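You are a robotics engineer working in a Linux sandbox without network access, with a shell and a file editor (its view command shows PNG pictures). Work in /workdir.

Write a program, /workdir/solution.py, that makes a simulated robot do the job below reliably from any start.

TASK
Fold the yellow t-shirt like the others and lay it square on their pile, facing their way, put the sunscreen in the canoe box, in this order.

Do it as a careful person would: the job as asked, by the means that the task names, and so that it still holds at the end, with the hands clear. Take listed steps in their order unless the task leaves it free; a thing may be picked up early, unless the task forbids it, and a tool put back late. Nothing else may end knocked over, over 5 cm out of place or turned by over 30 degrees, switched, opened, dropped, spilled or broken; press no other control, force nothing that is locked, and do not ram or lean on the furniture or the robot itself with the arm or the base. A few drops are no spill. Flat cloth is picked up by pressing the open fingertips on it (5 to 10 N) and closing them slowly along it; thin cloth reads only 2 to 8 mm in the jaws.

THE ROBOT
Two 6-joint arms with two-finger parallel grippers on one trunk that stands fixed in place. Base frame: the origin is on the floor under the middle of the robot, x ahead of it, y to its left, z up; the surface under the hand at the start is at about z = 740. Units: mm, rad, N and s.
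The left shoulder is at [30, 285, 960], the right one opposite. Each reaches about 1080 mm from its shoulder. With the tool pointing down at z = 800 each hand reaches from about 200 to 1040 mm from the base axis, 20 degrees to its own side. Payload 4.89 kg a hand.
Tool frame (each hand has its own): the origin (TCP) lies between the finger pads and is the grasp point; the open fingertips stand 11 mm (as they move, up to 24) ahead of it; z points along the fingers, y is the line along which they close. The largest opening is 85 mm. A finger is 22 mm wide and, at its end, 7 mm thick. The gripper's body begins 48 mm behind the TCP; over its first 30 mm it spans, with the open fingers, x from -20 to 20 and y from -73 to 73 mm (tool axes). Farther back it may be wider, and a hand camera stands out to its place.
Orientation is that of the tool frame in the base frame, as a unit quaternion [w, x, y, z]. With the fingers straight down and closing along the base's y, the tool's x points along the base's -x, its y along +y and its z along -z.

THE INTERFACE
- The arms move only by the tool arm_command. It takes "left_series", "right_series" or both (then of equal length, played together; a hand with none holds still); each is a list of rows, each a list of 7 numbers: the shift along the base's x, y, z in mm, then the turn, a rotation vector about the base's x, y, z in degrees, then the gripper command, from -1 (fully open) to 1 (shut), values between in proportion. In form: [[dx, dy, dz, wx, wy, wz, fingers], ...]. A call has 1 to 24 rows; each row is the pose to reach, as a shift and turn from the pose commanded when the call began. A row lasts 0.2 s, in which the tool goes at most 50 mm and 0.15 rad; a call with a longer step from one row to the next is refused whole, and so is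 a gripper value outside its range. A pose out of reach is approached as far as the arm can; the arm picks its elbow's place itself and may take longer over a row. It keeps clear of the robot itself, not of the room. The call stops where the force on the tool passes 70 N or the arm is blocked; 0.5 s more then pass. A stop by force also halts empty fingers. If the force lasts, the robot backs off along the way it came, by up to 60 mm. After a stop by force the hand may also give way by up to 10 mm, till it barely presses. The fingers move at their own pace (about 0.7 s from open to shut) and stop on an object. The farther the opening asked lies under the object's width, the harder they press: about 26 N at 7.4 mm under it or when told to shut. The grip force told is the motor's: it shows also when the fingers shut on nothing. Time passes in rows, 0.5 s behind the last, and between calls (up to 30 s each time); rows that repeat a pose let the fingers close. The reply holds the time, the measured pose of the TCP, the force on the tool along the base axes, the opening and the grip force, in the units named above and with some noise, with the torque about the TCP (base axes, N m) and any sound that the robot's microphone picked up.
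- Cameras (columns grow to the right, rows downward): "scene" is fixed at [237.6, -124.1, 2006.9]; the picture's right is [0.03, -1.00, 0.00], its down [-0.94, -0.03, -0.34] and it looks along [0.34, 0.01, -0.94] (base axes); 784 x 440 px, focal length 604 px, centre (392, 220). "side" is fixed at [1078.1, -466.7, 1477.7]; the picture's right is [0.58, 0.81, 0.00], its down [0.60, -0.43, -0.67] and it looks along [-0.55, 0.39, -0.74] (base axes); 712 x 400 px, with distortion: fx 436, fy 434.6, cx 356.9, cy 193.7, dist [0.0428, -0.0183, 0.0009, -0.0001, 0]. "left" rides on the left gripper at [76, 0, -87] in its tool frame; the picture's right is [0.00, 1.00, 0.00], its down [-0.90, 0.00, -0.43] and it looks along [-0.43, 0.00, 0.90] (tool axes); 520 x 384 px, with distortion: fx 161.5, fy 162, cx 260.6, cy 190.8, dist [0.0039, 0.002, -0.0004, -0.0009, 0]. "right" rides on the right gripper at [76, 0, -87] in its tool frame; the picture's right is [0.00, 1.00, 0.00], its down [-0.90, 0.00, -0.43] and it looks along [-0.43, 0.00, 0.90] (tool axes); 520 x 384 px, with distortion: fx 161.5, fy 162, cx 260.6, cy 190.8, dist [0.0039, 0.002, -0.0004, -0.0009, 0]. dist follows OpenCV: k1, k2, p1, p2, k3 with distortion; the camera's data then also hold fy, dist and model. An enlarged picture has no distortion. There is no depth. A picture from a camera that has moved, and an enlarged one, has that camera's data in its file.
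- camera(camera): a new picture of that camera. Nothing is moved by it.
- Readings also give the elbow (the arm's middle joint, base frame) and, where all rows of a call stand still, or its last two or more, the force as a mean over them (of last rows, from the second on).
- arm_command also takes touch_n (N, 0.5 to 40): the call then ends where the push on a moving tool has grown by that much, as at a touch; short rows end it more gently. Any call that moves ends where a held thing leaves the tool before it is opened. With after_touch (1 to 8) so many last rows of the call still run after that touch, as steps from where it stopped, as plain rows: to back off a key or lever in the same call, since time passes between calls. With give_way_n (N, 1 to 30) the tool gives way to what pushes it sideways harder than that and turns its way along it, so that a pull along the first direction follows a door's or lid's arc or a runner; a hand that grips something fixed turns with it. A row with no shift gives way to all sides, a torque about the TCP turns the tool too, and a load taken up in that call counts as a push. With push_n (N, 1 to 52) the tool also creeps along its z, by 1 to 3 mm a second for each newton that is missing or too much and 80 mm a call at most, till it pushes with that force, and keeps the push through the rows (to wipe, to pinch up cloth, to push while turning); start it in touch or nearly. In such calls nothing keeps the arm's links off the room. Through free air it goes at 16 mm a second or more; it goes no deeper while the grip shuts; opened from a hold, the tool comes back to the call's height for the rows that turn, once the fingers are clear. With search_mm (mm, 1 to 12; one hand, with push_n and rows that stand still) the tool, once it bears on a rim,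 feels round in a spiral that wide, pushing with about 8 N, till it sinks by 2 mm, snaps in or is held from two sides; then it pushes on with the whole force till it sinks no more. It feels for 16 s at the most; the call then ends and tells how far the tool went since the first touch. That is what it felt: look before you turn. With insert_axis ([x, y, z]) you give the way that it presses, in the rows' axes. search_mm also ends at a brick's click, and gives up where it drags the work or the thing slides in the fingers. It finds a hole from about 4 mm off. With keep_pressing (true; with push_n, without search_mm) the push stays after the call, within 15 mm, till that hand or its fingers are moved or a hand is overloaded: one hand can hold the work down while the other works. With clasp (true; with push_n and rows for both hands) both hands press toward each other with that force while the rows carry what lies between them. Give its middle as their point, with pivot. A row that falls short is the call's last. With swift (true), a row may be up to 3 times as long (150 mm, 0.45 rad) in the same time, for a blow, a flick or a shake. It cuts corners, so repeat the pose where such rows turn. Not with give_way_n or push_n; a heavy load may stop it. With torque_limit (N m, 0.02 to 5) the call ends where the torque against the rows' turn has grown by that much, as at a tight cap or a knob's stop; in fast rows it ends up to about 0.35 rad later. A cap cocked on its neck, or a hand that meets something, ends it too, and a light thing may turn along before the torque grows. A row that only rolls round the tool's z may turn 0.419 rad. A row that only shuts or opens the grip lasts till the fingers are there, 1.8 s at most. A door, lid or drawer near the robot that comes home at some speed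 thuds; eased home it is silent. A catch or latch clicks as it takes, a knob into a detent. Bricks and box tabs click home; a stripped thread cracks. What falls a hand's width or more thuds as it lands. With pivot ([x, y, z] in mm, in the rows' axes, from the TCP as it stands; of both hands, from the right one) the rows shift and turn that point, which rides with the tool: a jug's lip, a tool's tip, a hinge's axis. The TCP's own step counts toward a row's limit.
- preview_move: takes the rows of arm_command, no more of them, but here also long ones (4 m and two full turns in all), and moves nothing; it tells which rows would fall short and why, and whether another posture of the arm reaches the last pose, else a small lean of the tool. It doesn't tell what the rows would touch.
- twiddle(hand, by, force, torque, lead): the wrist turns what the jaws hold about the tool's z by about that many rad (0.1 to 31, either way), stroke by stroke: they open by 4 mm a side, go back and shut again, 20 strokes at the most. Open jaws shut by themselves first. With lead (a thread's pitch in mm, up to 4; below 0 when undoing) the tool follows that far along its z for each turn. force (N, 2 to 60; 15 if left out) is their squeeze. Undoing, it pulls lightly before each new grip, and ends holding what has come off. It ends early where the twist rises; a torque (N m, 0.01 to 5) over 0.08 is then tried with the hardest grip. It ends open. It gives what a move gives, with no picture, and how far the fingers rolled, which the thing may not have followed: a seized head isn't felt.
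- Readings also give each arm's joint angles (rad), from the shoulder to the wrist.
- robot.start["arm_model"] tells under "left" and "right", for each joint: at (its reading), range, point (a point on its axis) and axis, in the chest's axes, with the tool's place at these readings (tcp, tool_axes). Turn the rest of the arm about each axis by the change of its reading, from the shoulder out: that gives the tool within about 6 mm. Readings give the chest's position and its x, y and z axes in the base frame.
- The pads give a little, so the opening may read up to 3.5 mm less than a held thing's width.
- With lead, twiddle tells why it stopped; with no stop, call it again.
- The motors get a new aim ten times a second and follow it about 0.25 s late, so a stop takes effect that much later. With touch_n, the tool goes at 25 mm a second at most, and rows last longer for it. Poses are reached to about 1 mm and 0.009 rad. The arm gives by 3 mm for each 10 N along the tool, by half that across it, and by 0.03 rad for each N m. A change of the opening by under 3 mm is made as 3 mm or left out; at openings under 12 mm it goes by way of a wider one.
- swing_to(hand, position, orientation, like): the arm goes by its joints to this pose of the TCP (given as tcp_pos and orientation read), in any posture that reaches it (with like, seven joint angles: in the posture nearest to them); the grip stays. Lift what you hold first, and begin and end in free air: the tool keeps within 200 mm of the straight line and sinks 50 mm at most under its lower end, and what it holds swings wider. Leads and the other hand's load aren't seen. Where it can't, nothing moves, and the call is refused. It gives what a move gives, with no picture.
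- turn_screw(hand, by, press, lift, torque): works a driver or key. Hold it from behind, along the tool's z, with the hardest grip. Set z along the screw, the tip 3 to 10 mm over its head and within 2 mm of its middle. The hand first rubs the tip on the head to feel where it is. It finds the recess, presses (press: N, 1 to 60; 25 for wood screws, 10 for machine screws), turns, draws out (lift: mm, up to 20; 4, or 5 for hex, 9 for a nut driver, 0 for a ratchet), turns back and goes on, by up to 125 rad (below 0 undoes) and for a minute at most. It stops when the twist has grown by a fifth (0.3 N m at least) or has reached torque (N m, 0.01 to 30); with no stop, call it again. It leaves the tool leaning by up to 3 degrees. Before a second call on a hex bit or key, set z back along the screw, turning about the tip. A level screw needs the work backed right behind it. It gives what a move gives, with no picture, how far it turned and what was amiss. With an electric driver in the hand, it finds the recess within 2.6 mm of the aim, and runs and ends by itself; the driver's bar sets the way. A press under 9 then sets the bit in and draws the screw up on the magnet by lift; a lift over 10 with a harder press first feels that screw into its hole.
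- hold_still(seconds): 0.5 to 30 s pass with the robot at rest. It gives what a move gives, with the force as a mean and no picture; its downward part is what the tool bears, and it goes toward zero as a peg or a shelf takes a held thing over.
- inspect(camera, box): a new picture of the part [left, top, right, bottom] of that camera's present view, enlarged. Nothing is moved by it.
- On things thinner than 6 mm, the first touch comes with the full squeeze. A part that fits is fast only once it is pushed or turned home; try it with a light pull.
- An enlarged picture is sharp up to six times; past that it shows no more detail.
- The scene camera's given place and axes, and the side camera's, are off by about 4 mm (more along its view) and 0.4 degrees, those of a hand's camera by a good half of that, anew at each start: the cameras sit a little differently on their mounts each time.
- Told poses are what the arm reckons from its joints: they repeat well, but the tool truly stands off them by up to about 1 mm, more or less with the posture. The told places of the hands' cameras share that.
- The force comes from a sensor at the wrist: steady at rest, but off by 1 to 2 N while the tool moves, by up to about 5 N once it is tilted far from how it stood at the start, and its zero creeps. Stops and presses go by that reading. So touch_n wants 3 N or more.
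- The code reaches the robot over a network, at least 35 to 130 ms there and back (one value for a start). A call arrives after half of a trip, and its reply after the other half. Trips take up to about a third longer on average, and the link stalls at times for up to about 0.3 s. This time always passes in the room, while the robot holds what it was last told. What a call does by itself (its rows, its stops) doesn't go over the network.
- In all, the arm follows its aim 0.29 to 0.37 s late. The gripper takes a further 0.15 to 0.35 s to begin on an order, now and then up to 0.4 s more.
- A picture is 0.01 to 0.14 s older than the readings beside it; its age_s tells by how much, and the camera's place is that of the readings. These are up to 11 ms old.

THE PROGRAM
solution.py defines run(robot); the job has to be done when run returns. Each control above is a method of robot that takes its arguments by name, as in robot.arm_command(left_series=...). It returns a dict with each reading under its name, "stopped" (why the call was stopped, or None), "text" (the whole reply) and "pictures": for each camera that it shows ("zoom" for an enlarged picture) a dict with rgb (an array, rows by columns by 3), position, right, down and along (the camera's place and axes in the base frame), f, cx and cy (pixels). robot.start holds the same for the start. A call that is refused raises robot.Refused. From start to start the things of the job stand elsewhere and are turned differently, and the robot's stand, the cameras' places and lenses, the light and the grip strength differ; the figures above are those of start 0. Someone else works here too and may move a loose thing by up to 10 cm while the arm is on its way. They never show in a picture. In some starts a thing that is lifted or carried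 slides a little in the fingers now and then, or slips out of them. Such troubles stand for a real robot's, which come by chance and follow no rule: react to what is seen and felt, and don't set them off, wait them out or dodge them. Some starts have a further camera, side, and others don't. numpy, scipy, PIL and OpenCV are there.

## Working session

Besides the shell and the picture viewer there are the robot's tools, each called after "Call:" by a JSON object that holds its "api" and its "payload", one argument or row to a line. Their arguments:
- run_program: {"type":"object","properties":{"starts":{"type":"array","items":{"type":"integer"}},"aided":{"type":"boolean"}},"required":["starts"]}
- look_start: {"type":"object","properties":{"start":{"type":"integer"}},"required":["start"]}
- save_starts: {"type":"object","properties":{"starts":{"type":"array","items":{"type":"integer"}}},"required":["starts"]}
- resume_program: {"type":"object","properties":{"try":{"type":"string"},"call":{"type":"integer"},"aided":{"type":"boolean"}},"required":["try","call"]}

Start 0 reads:
clock: 0.0
left_tcp_pos: [627.6, 158.5, 1001.9]
left_orientation: [0.0, 0.0, 1.0, 0.0]
left_force: [0.0, 0.0, 0.0]
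left_wrist_torque: [0.0, 0.0, 0.0]
left_width: 85.1
left_grasp_force: 0.1
left_joint angles: [0.216, 0.328, 0.0, 1.55, 1.878, 1.571, 0.215]
left_elbow: [191.9, 384.0, 1362.1]
right_tcp_pos: [556.9, -396.8, 1003.9]
right_orientation: [0.0, 0.0, 1.0, 0.0]
right_force: [0.0, 0.0, 0.0]
right_wrist_torque: [0.0, 0.0, 0.0]
right_width: 85.1
right_grasp_force: 0.1
right_joint angles: [-0.225, 0.03, 0.0, 1.904, 1.934, 1.571, -0.225]
right_elbow: [74.1, -416.0, 1385.0]
chest position: [-0.0, 0.1, 959.9]
chest axes: [[1.0, 0.0, 0.0], [0.0, 1.0, 0.0], [0.0, 0.0, 1.0]]
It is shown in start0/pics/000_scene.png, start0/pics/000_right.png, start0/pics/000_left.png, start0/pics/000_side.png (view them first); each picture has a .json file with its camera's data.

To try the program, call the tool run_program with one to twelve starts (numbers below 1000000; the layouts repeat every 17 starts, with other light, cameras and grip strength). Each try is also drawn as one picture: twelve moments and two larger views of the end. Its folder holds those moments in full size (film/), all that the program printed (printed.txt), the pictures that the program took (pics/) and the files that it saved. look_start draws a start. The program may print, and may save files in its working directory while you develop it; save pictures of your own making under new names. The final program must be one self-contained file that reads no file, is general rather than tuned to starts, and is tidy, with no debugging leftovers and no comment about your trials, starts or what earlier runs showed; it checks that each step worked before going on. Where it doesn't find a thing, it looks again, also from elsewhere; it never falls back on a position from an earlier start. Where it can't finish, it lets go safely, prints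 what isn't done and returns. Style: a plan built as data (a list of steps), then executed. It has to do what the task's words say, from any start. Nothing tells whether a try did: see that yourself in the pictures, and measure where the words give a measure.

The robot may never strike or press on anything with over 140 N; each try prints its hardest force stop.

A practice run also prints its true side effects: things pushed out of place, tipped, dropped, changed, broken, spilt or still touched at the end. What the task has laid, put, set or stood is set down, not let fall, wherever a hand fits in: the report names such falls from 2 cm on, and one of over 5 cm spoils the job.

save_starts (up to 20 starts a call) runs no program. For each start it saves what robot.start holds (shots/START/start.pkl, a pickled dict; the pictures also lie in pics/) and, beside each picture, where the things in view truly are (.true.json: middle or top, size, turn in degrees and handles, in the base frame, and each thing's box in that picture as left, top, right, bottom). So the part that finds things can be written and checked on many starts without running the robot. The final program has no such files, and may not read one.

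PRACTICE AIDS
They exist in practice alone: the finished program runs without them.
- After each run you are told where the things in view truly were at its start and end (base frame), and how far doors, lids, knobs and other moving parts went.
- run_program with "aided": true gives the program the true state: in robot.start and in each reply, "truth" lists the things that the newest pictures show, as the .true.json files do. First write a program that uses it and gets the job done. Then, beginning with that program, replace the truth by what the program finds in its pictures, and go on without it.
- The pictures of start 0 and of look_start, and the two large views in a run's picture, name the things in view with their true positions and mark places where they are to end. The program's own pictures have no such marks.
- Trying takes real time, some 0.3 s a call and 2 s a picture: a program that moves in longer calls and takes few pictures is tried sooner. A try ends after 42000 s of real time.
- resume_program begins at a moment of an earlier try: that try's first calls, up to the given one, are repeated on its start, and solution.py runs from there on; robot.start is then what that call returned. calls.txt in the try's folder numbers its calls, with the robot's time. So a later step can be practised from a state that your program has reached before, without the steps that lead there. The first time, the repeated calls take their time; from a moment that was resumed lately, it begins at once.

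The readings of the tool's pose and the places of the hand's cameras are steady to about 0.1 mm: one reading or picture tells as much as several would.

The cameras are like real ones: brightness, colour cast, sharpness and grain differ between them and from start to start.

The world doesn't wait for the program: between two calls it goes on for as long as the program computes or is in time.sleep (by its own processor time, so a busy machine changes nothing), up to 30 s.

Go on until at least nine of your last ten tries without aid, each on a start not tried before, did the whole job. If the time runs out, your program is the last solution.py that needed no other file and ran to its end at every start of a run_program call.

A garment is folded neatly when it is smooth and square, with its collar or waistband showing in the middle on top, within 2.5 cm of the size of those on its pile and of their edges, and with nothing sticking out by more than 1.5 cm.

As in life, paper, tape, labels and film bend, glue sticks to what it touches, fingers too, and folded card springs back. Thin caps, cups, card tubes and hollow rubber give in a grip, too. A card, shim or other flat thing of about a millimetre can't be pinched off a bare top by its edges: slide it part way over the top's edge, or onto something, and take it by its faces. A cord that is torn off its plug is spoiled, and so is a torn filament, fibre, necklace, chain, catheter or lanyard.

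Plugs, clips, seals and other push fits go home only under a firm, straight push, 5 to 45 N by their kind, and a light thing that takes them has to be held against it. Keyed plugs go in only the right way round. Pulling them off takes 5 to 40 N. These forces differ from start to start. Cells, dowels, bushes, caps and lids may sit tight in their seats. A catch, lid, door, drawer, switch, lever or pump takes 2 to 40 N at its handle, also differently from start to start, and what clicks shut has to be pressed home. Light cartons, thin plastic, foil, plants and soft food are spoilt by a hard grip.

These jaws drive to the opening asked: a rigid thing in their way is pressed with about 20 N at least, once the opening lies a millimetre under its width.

```bash
cd /workdir; ls -laR . | head -50; cat start0/pics/*.json; nproc; free -g; python3 -c "import numpy, scipy, cv2, PIL; print(numpy.__version__, scipy.__version__, cv2.__version__, PIL.__version__)"; pip list 2>/dev/null
```

```text
.:
total 16
drwxr-xr-x  4 agent agent 4096 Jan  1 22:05 .
drwxr-xr-x 22 root  root  4096 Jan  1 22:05 ..
drwxr-xr-x  2 agent agent 4096 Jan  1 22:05 pics
drwxr-xr-x  3 agent agent 4096 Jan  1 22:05 start0

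./pics:
total 8
drwxr-xr-x 2 agent agent 4096 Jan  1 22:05 .
drwxr-xr-x 4 agent agent 4096 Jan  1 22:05 ..

./start0:
total 12
drwxr-xr-x 3 agent agent 4096 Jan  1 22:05 .
drwxr-xr-x 4 agent agent 4096 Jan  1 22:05 ..
drwxr-xr-x 2 agent agent 4096 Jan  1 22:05 pics

./start0/pics:
total 1340
drwxr-xr-x 2 agent agent   4096 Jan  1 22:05 .
drwxr-xr-x 3 agent agent   4096 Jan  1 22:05 ..
-rw-r--r-- 1 agent agent    270 Jan  1  1970 000_left.json
-rw-r--r-- 1 agent agent 225367 Jan  1  1970 000_left.png
-rw-r--r-- 1 agent agent    272 Jan  1  1970 000_right.json
-rw-r--r-- 1 agent agent 255058 Jan  1  1970 000_right.png
-rw-r--r-- 1 agent agent    194 Jan  1  1970 000_scene.json
-rw-r--r-- 1 agent agent 430963 Jan  1  1970 000_scene.png
-rw-r--r-- 1 agent agent    275 Jan  1  1970 000_side.json
-rw-r--r-- 1 agent agent 424629 Jan  1  1970 000_side.png
{"position": [551.8, 158.5, 1089.1], "right": [0.001, 1.0, 0.0012], "down": [0.9029, -0.0014, 0.4299], "along": [0.4299, 0.0006, -0.9029], "f": 161.5, "cx": 260.6, "cy": 190.8, "fy": 162.0, "dist": [0.0039, 0.002, -0.0004, -0.0009, 0], "model": "radial", "age_s": 0.048}{"position": [481.5, -395.3, 1090.8], "right": [0.0012, 1.0, 0.0011], "down": [0.9023, -0.0015, 0.4312], "along": [0.4312, 0.0004, -0.9023], "f": 161.5, "cx": 260.6, "cy": 190.8, "fy": 162.0, "dist": [0.0039, 0.002, -0.0004, -0.0009, 0], "model": "radial", "age_s": 0.015}{"position": [237.6, -124.1, 2006.9], "right": [0.0275, -0.9996, 0.0], "down": [-0.9397, -0.0259, -0.3412], "along": [0.341, 0.0094, -0.94], "f": 604.4, "cx": 392.0, "cy": 220.0, "age_s": 0.039}{"position": [1078.1, -466.7, 1477.7], "right": [0.5836, 0.812, 0.0], "down": [0.6007, -0.4318, -0.6728], "along": [-0.5463, 0.3927, -0.7398], "f": 436.0, "cx": 356.9, "cy": 193.7, "fy": 434.6, "dist": [0.0428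, -0.0183, 0.0009, -0.0001, 0], "model": "radial", "age_s": 0.037}2
               total        used        free      shared  buff/cache   available
Mem:               3           0           3           0           0           3
Swap:              0           0           0
2.3.5 1.16.1 4.12.0 12.3.0
```

View /workdir/start0/pics/000_scene.png

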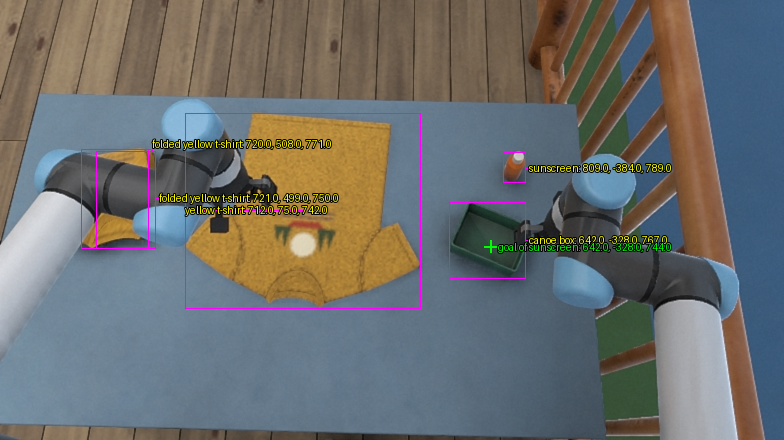

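View /workdir/start0/pics/000_side.png

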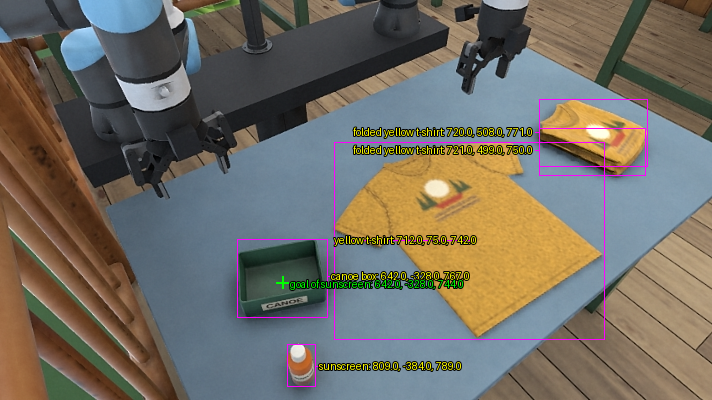

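View /workdir/start0/pics/000_left.png

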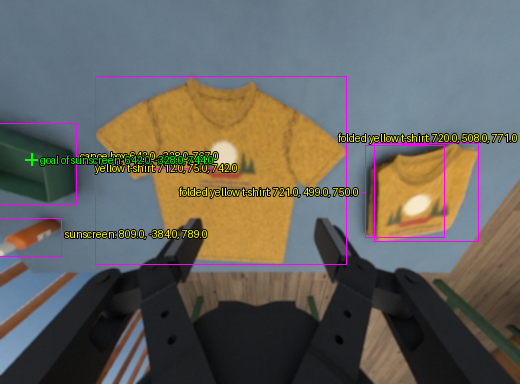

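View /workdir/start0/pics/000_right.png

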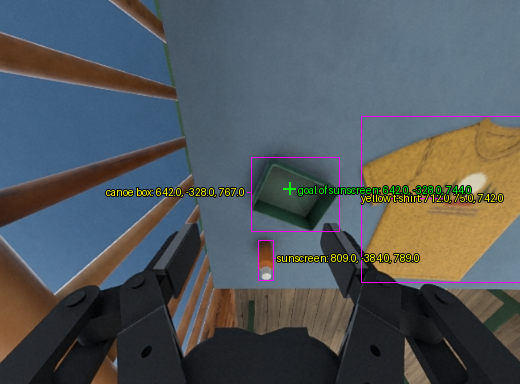

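Call:
{"api": "save_starts", "payload": {
  "starts": [0,1,2,3,4,5,6,7,8,9,10,11,12,13,14,15,16]
}}

```text
shots/0: start.pkl, pics/000_scene.true.json, pics/000_right.true.json, pics/000_left.true.json, pics/000_side.true.json
shots/1: start.pkl, pics/000_scene.true.json, pics/000_right.true.json, pics/000_left.true.json, pics/000_side.true.json
shots/2: start.pkl, pics/000_scene.true.json, pics/000_right.true.json, pics/000_left.true.json, pics/000_side.true.json
shots/3: start.pkl, pics/000_scene.true.json, pics/000_right.true.json, pics/000_left.true.json, pics/000_side.true.json
shots/4: start.pkl, pics/000_scene.true.json, pics/000_right.true.json, pics/000_left.true.json, pics/000_side.true.json
shots/5: start.pkl, pics/000_scene.true.json, pics/000_right.true.json, pics/000_left.true.json, pics/000_side.true.json
shots/6: start.pkl, pics/000_scene.true.json, pics/000_right.true.json, pics/000_left.true.json, pics/000_side.true.json
shots/7: start.pkl, pics/000_scene.true.json, pics/000_right.true.json, pics/000_left.true.json, pics/000_side.true.json
shots/8: start.pkl, pics/000_scene.true.json, pics/000_right.true.json, pics/000_left.true.json, pics/000_side.true.json
shots/9: start.pkl, pics/000_scene.true.json, pics/000_right.true.json, pics/000_left.true.json, pics/000_side.true.json
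shots/10: start.pkl, pics/000_scene.true.json, pics/000_right.true.json, pics/000_left.true.json, pics/000_side.true.json
shots/11: start.pkl, pics/000_scene.true.json, pics/000_right.true.json, pics/000_left.true.json, pics/000_side.true.json
shots/12: start.pkl, pics/000_scene.true.json, pics/000_right.true.json, pics/000_left.true.json, pics/000_side.true.json
shots/13: start.pkl, pics/000_scene.true.json, pics/000_right.true.json, pics/000_left.true.json, pics/000_side.true.json
shots/14: start.pkl, pics/000_scene.true.json, pics/000_right.true.json, pics/000_left.true.json, pics/000_side.true.json
shots/15: start.pkl, pics/000_scene.true.json, pics/000_right.true.json, pics/000_left.true.json, pics/000_side.true.json
shots/16: start.pkl, pics/000_scene.true.json, pics/000_right.true.json, pics/000_left.true.json, pics/000_side.true.json
```

```bash
cd /workdir; ls shots/0 shots/0/pics shots/1/pics; cat shots/0/pics/000_scene.true.json; echo; python3 -c "
import pickle
s=pickle.load(open('shots/0/start.pkl','rb'))
for k,v in s.items():
    if k=='pictures':
        for c,p in v.items(): print(c,{a:(b.shape if hasattr(b,'shape') and a=='rgb' else b) for a,b in p.items()})
    else: print(k,':',v)
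"
python3 -c "
import json
for i in range(17):
    print(i)
    for t in json.load(open(f'shots/{i}/pics/000_scene.true.json')):
        print('   ',t)
"
```

```text
shots/0:
pics
start.pkl

shots/0/pics:
000_left.json
000_left.png
000_left.true.json
000_right.json
000_right.png
000_right.true.json
000_scene.json
000_scene.png
000_scene.true.json
000_side.json
000_side.png
000_side.true.json

shots/1/pics:
000_left.json
000_left.png
000_left.true.json
000_right.json
000_right.png
000_right.true.json
000_scene.json
000_scene.png
000_scene.true.json
000_side.json
000_side.png
000_side.true.json
{"time_s": 0.0, "things": [{"name": "yellow t-shirt", "centre": [712.0, 75.0, 742.0], "corners": [[614.0, 335.0, 743.0], [581.0, -169.0, 743.0], [932.0, -106.0, 742.0], [954.0, 226.0, 742.0]], "top_z": 748.0, "own_corners": [[932.0, -106.0, 742.0], [954.0, 226.0, 742.0], [614.0, 335.0, 743.0], [581.0, -169.0, 743.0]], "lies_open": 1.0, "neck": [509.0, 89.0, 742.0], "box": [185, 113, 420, 308]}, {"name": "sunscreen", "centre": [809.0, -384.0, 789.0], "size": [38.0, 38.0, 98.0], "yaw": 96.0, "tilt": 0, "foot_top_z": [740.0, 838.0], "box": [503, 152, 525, 182]}, {"name": "camp box", "top": [642.0, -328.0, 744.0], "size": [142.0, 102.0], "yaw": 67.0}, {"name": "canoe box", "centre": [642.0, -328.0, 767.0], "size": [150.0, 110.0, 55.0], "yaw": 67.0, "tilt": 0, "foot_top_z": [740.0, 795.0], "box": [449, 202, 525, 278]}, {"name": "folded yellow t-shirt", "centre": [720.0, 508.0, 771.0], "size": [189.0, 229.0, 21.0], "yaw": 103.0, "tilt": 0, "foot_top_z": [761.0, 782.0], "box": [81, 149, 148, 248]}, {"name": "folded yellow t-shirt", "centre": [721.0, 499.0, 750.0], "size": [189.0, 229.0, 21.0], "yaw": 100.0, "tilt": 0, "foot_top_z": [738.0, 762.0], "box": [96, 151, 155, 248]}]}
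stopped : None
text : clock: 0.0
left_tcp_pos: [627.6, 158.5, 1001.9]
left_orientation: [0.0, 0.0, 1.0, 0.0]
left_force: [0.0, 0.0, 0.0]
left_wrist_torque: [0.0, 0.0, 0.0]
left_width: 85.1
left_grasp_force: 0.1
left_joint angles: [0.216, 0.328, 0.0, 1.55, 1.878, 1.571, 0.215]
left_elbow: [191.9, 384.0, 1362.1]
right_tcp_pos: [556.9, -396.8, 1003.9]
right_orientation: [0.0, 0.0, 1.0, 0.0]
right_force: [0.0, 0.0, 0.0]
right_wrist_torque: [0.0, 0.0, 0.0]
right_width: 85.1
right_grasp_force: 0.1
right_joint angles: [-0.225, 0.03, 0.0, 1.904, 1.934, 1.571, -0.225]
right_elbow: [74.1, -416.0, 1385.0]
chest position: [-0.0, 0.1, 959.9]
chest axes: [[1.0, 0.0, 0.0], [0.0, 1.0, 0.0], [0.0, 0.0, 1.0]]
clock : 0.0
left_tcp_pos : [627.6, 158.5, 1001.9]
left_orientation : [0.0, 0.0, 1.0, 0.0]
left_force : [0.0, 0.0, 0.0]
left_wrist_torque : [0.0, 0.0, 0.0]
left_width : 85.1
left_grasp_force : 0.1
left_joint angles : [0.216, 0.328, 0.0, 1.55, 1.878, 1.571, 0.215]
left_elbow : [191.9, 384.0, 1362.1]
right_tcp_pos : [556.9, -396.8, 1003.9]
right_orientation : [0.0, 0.0, 1.0, 0.0]
right_force : [0.0, 0.0, 0.0]
right_wrist_torque : [0.0, 0.0, 0.0]
right_width : 85.1
right_grasp_force : 0.1
right_joint angles : [-0.225, 0.03, 0.0, 1.904, 1.934, 1.571, -0.225]
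right_elbow : [74.1, -416.0, 1385.0]
chest position : [-0.0, 0.1, 959.9]
chest axes : [[1.0, 0.0, 0.0], [0.0, 1.0, 0.0], [0.0, 0.0, 1.0]]
scene {'position': array([ 237.6, -124.1, 2006.9]), 'right': array([ 0.0275, -0.9996,  0.    ]), 'down': array([-0.9397, -0.0259, -0.3412]), 'along': array([ 0.341 ,  0.0094, -0.94  ]), 'f': 604.4, 'cx': 392.0, 'cy': 220.0, 'age_s': 0.039, 'rgb': (440, 784, 3)}
right {'position': array([ 481.5, -395.3, 1090.8]), 'right': array([0.0012, 1.    , 0.0011]), 'down': array([ 0.9023, -0.0015,  0.4312]), 'along': array([ 4.312e-01,  4.000e-04, -9.023e-01]), 'f': 161.5, 'cx': 260.6, 'cy': 190.8, 'fy': 162.0, 'dist': array([ 0.0039,  0.002 , -0.0004, -0.0009,  0.    ]), 'model': 'radial', 'age_s': 0.015, 'rgb': (384, 520, 3)}
left {'position': array([ 551.8,  158.5, 1089.1]), 'right': array([0.001 , 1.    , 0.0012]), 'down': array([ 0.9029, -0.0014,  0.4299]), 'along': array([ 4.299e-01,  6.000e-04, -9.029e-01]), 'f': 161.5, 'cx': 260.6, 'cy': 190.8, 'fy': 162.0, 'dist': array([ 0.0039,  0.002 , -0.0004, -0.0009,  0.    ]), 'model': 'radial', 'age_s': 0.048, 'rgb': (384, 520, 3)}
side {'position': array([1078.1, -466.7, 1477.7]), 'right': array([0.5836, 0.812 , 0.    ]), 'down': array([ 0.6007, -0.4318, -0.6728]), 'along': array([-0.5463,  0.3927, -0.7398]), 'f': 436.0, 'cx': 356.9, 'cy': 193.7, 'fy': 434.6, 'dist': array([ 0.0428, -0.0183,  0.0009, -0.0001,  0.    ]), 'model': 'radial', 'age_s': 0.037, 'rgb': (400, 712, 3)}
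arm_model : {'left': {'at': [0.21555, 0.32742, 0.0, 1.55038, 1.87745, 1.5708, 0.21555], 'range': [[-2.96706, 2.96706], [-1.65806, 1.95477], [0.0, 0.0], [0.03491, 2.86234], [-1.15192, 4.76475], [-2.96706, 2.96706], [-3.05433, 3.05433]], 'point': [[60.0, 420.0, 0.0], [30.5, 285.2, 0.0], [30.5, 285.2, 0.0], [192.0, 383.9, 402.4], [557.0, 304.0, 284.0], [529.9, 179.9, 284.0], [627.5, 158.5, 183.9]], 'axis': [[0.0, 0.0, -1.0], [0.2139, 0.9768, 0.0], [0.0, 0.0, 0.0], [0.2139, 0.9768, 0.0], [-0.2139, -0.9768, 0.0], [0.9768, -0.2139, -0.0003], [0.0003, -0.0001, 1.0]], 'slides': [False, False, False, False, False, False, False], 'tcp': [627.5, 158.5, 41.9], 'tool_axes': [[-1.0, 0.0001, 0.0003], [0.0001, 1.0, 0.0001], [-0.0003, 0.0001, -1.0]]}, 'right': {'at': [-0.22567, 0.02897, 0.0, 1.90433, 1.934, 1.57062, -0.22567], 'range': [[-2.96706, 2.96706], [-1.65806, 1.95477], [0.0, 0.0], [0.03491, 2.86234], [-1.15192, 4.76475], [-2.96706, 2.96706], [-3.05433, 3.05433]], 'point': [[60.0, -420.0, 0.0], [90.9, -285.5, 0.0], [90.9, -285.5, 0.0], [73.6, -415.9, 424.8], [430.8, -498.0, 285.8], [459.2, -374.2, 285.8], [556.8, -396.6, 185.9]], 'axis': [[0.0, 0.0, 1.0], [0.2238, 0.9746, 0.0], [0.0, 0.0, 0.0], [0.2238, 0.9746, 0.0], [-0.2238, -0.9746, 0.0], [-0.9746, 0.2238, -0.0007], [0.0007, 0.0001, -1.0]], 'slides': [False, False, False, False, False, False, False], 'tcp': [556.9, -396.6, 43.8], 'tool_axes': [[-1.0, 0.0001, -0.0007], [0.0001, 1.0, 0.0001], [0.0007, 0.0001, -1.0]]}}
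0
    time_s
    things
1
    time_s
    things
2
    time_s
    things
3
    time_s
    things
4
    time_s
    things
5
    time_s
    things
6
    time_s
    things
7
    time_s
    things
8
    time_s
    things
9
    time_s
    things
10
    time_s
    things
11
    time_s
    things
12
    time_s
    things
13
    time_s
    things
14
    time_s
    things
15
    time_s
    things
16
    time_s
    things
```

```bash
cd /workdir; python3 -c "
import json,pickle,glob
for i in range(17):
    s=pickle.load(open(f'shots/{i}/start.pkl','rb'))
    print(i, list(s['pictures']), s['left_tcp_pos'], s['right_tcp_pos'], s['chest position'], s['pictures']['scene']['position'], s['pictures']['scene']['f'])
    for t in json.load(open(f'shots/{i}/pics/000_scene.true.json'))['things']:
        t.pop('box',0); t.pop('corners',0); t.pop('tilt',0)
        print('   ',' '.join(str(v).replace('.0','') for v in t.values()))
"
python3 -c "
import cv2,numpy as np
for k,rng in enumerate([range(1,7),range(7,13),range(13,17)]):
    ims=[cv2.imread(f'shots/{i}/pics/000_scene.png') for i in rng]
    while len(ims)%2: ims.append(ims[0]*0)
    cv2.imwrite(f'/tmp/m{k}.png',np.vstack([np.hstack(ims[j:j+2]) for j in range(0,len(ims),2)]))
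"
```

```text
0 ['scene', 'right', 'left', 'side'] [627.6, 158.5, 1001.9] [556.9, -396.8, 1003.9] [-0.0, 0.1, 959.9] [ 237.6 -124.1 2006.9] 604.4
    yellow t-shirt [712, 75, 742] 748 [[932, -106, 742], [954, 226, 742], [614, 335, 743], [581, -169, 743]] 1 [509, 89, 742]
    sunscreen [809, -384, 789] [38, 38, 98] 96 [740, 838]
    camp box [642, -328, 744] [142, 102] 67
    canoe box [642, -328, 767] [150, 110, 55] 67 [740, 795]
    folded yellow t-shirt [720, 508, 771] [189, 229, 21] 103 [761, 782]
    folded yellow t-shirt [721, 499, 750] [189, 229, 21] 100 [738, 762]
1 ['scene', 'right', 'left', 'side'] [554.0, 80.8, 1082.1] [576.1, -383.5, 1018.5] [-0.0, -0.2, 959.9] [ 785.2 -244.7 1669.2] 430.4
    yellow t-shirt [757, 36, 742] 748 [[993, -125, 742], [984, 208, 742], [636, 285, 743], [649, -219, 743]] 1 [554, 31, 742]
    sunscreen [861, -320, 789] [38, 38, 98] 175 [740, 838]
    camp box [640, -336, 744] [142, 102] 116
    canoe box [640, -336, 767] [150, 110, 55] 116 [740, 795]
2 ['scene', 'right', 'left', 'side'] [651.8, 267.2, 990.9] [361.2, -647.6, 1070.0] [0.1, -0.2, 960.1] [ 535.8 -211.8 1913.2] 562.6
    yellow t-shirt [623, 131, 742] 748 [[851, -40, 742], [858, 293, 742], [513, 386, 743], [503, -119, 743]] 1 [420, 135, 742]
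    sunscreen [871, -297, 789] [38, 38, 98] -50 [740, 838]
    camp box [648, -282, 744] [142, 102] 84
    folded yellow t-shirt [732, 560, 771] [189, 229, 21] 109 [761, 782]
    folded yellow t-shirt [734, 554, 750] [189, 229, 21] 106 [738, 762]
3 ['scene', 'right', 'left', 'side'] [624.8, 236.1, 1052.9] [635.0, -421.3, 1050.7] [0.1, 0.1, 960.0] [ 799.   -38.8 1695.8] 568.1
    yellow t-shirt [680, 74, 742] 748 [[928, -66, 742], [892, 265, 742], [539, 313, 743], [593, -189, 743]] 1 [478, 52, 742]
    sunscreen [845, -298, 789] [38, 38, 98] -3 [740, 838]
    camp box [583, -265, 744] [142, 102] 168
    canoe box [583, -265, 767] [150, 110, 55] 168 [740, 795]
    folded yellow t-shirt [666, 519, 771] [189, 229, 21] 98 [761, 782]
    folded yellow t-shirt [666, 511, 750] [189, 229, 21] 95 [738, 762]
4 ['scene', 'right', 'left', 'side'] [672.3, 227.4, 1015.5] [634.2, -402.2, 1075.3] [0.0, -0.0, 960.2] [ 531.5 -244.6 1699.7] 536.4
    yellow t-shirt [677, 131, 742] 748 [[900, -46, 742], [916, 286, 742], [575, 389, 743], [550, -115, 743]] 1 [474, 141, 742]
    sunscreen [798, -317, 789] [38, 38, 98] -120 [740, 838]
    camp box [640, -203, 744] [142, 102] 79
    canoe box [640, -203, 767] [150, 110, 55] 79 [740, 795]
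    folded yellow t-shirt [686, 573, 771] [189, 229, 21] 77 [761, 782]
    folded yellow t-shirt [687, 572, 750] [189, 229, 21] 75 [738, 762]
5 ['scene', 'right', 'left', 'side'] [556.6, 253.0, 1060.6] [628.3, -315.7, 1079.5] [0.0, -0.0, 960.0] [ 860.    35.8 1701.9] 604.4
    yellow t-shirt [761, 128, 742] 748 [[992, -39, 742], [993, 294, 742], [647, 381, 743], [646, -124, 743]] 1 [558, 128, 742]
    sunscreen [857, -145, 789] [38, 38, 98] 126 [740, 838]
    camp box [749, -275, 744] [142, 102] 82
    canoe box [749, -275, 767] [150, 110, 55] 82 [740, 795]
6 ['scene', 'right', 'left', 'side'] [626.8, 212.0, 982.7] [589.0, -327.1, 978.5] [0.0, 0.2, 960.0] [ 968.9   80.7 1654.3] 604.4
    yellow t-shirt [782, 145, 742] 748 [[1013, -22, 742], [1013, 311, 742], [667, 397, 743], [667, -107, 743]] 1 [579, 145, 742]
    sunscreen [866, -50, 789] [38, 38, 98] -96 [740, 838]
    camp box [793, -311, 744] [142, 102] 137
    canoe box [793, -311, 767] [150, 110, 55] 137 [740, 795]
7 ['scene', 'right', 'left', 'side'] [544.3, 134.2, 998.1] [587.7, -299.8, 990.8] [-0.1, -0.1, 960.1] [ 930.4  -57.4 1682.7] 604.4
    yellow t-shirt [711, 76, 742] 749 [[942, -91, 742], [943, 242, 742], [597, 328, 743], [596, -176, 743]] 1 [508, 76, 742]
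    sunscreen [862, -310, 789] [38, 38, 98] 86 [740, 838]
    camp box [722, -338, 744] [142, 102] 57
    canoe box [722, -338, 767] [150, 110, 55] 57 [740, 795]
8 ['scene', 'right', 'left', 'side'] [590.8, 269.3, 1076.4] [620.2, -249.5, 1021.5] [-0.1, 0.1, 960.0] [ 504.   -41.9 1718. ] 444.5
    yellow t-shirt [659, 127, 742] 748 [[887, -45, 742], [894, 288, 742], [550, 382, 743], [539, -123, 743]] 1 [456, 132, 742]
    sunscreen [814, -218, 789] [38, 38, 98] -75 [740, 838]
    camp box [642, -264, 744] [142, 102] 53
    canoe box [642, -264, 767] [150, 110, 55] 53 [740, 795]
9 ['scene', 'right', 'left', 'side'] [540.9, 148.3, 1054.3] [619.8, -267.5, 1048.5] [-0.1, 0.0, 960.1] [ 759.5 -179.2 1682.3] 397.0
    yellow t-shirt [782, 145, 742] 748 [[1013, -22, 742], [1013, 311, 742], [667, 397, 743], [667, -107, 743]] 1 [579, 145, 742]
    sunscreen [878, -295, 789] [38, 38, 98] 168 [740, 838]
    camp box [702, -264, 744] [142, 102] 80
    canoe box [702, -264, 767] [150, 110, 55] 80 [740, 795]
10 ['scene', 'right', 'left', 'side'] [660.8, 311.7, 1006.5] [598.8, -242.9, 1016.4] [-0.1, 0.0, 960.0] [ 487.  -121.2 1678.9] 572.8
    yellow t-shirt [701, 140, 742] 749 [[927, -34, 742], [938, 299, 742], [595, 396, 743], [578, -108, 743]] 1 [498, 147, 742]
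    sunscreen [830, -222, 789] [38, 38, 98] 8 [740, 838]
    camp box [686, -182, 744] [142, 102] 99
    canoe box [686, -182, 767] [150, 110, 55] 99 [740, 795]
    folded yellow t-shirt [708, 589, 771] [189, 229, 21] 62 [761, 782]
    folded yellow t-shirt [710, 581, 750] [189, 229, 21] 60 [738, 762]
11 ['scene', 'right', 'left', 'side'] [593.1, 193.8, 1034.6] [661.0, -329.9, 1029.0] [0.0, 0.1, 960.1] [ 706.6  -98.1 1702. ] 394.9
    yellow t-shirt [682, 145, 742] 748 [[913, -22, 742], [913, 311, 742], [567, 397, 743], [567, -107, 743]] 1 [479, 145, 742]
    sunscreen [885, -176, 789] [38, 38, 98] 127 [740, 838]
    camp box [643, -234, 744] [142, 102] 78
    canoe box [643, -234, 767] [150, 110, 55] 78 [740, 795]
    folded yellow t-shirt [769, 512, 771] [189, 229, 21] 84 [761, 782]
12 ['scene', 'right', 'left', 'side'] [558.1, 249.7, 974.6] [517.7, -214.4, 1073.8] [-0.1, -0.0, 960.1] [ 770.7   66.1 1676.6] 559.9
    yellow t-shirt [752, 120, 742] 748 [[975, -58, 742], [992, 275, 742], [650, 378, 743], [625, -126, 743]] 1 [549, 131, 742]
    sunscreen [898, -146, 789] [38, 38, 98] -101 [740, 838]
    camp box [782, -200, 744] [142, 102] 93
    canoe box [782, -200, 767] [150, 110, 55] 93 [740, 795]
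    folded yellow t-shirt [749, 552, 771] [189, 229, 21] 81 [761, 782]
    folded yellow t-shirt [751, 554, 750] [189, 229, 21] 78 [738, 762]
13 ['scene', 'right', 'left', 'side'] [583.5, 207.2, 993.2] [621.1, -282.3, 1006.4] [-0.0, -0.1, 960.0] [ 931.8  -76.6 1647.2] 535.0
    yellow t-shirt [721, 121, 742] 748 [[961, -33, 742], [943, 299, 742], [593, 367, 743], [620, -137, 743]] 1 [518, 110, 742]
    sunscreen [915, -194, 789] [38, 38, 98] 93 [740, 838]
    camp box [713, -243, 744] [142, 102] 86
    canoe box [713, -243, 767] [150, 110, 55] 86 [740, 795]
    folded yellow t-shirt [775, 541, 771] [189, 229, 21] 86 [761, 782]
14 ['scene', 'right', 'left', 'side'] [538.2, 155.8, 1078.6] [674.0, -386.3, 1078.2] [0.1, -0.1, 960.1] [ 437.2 -111.4 1692.1] 484.5
    yellow t-shirt [621, 131, 742] 748 [[853, -35, 742], [852, 298, 742], [505, 383, 743], [507, -122, 743]] 1 [418, 130, 742]
    sunscreen [790, -114, 789] [38, 38, 98] 151 [740, 838]
    camp box [562, -265, 744] [142, 102] 116
    canoe box [562, -265, 767] [150, 110, 55] 116 [740, 795]
15 ['scene', 'right', 'left', 'side'] [711.9, 346.0, 1009.8] [704.0, -300.1, 996.9] [-0.1, -0.1, 960.0] [1016.6  118.3 1742.6] 604.4
    yellow t-shirt [778, 130, 742] 748 [[1003, -45, 742], [1015, 288, 742], [672, 387, 743], [654, -118, 743]] 1 [575, 138, 742]
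    sunscreen [800, -82, 789] [38, 38, 98] 87 [740, 838]
    camp box [928, -329, 744] [142, 102] 95
    folded yellow t-shirt [742, 559, 771] [189, 229, 21] 103 [761, 782]
    canoe box [928, -329, 767] [150, 110, 55] 95 [740, 795]
    folded yellow t-shirt [743, 550, 750] [189, 229, 21] 100 [738, 762]
16 ['scene', 'right', 'left', 'side'] [635.1, 318.6, 1052.1] [684.2, -244.3, 985.3] [0.0, 0.0, 960.1] [ 533.1  212.  1709. ] 604.4
    yellow t-shirt [634, 132, 742] 748 [[874, -23, 742], [857, 310, 742], [507, 378, 743], [532, -126, 743]] 1 [431, 121, 742]
    sunscreen [864, -102, 789] [38, 38, 98] -129 [740, 838]
    camp box [673, -278, 744] [142, 102] 109
    canoe box [673, -278, 767] [150, 110, 55] 109 [740, 795]
    folded yellow t-shirt [774, 521, 771] [189, 229, 21] 79 [761, 782]
    folded yellow t-shirt [776, 522, 750] [189, 229, 21] 77 [738, 762]
```

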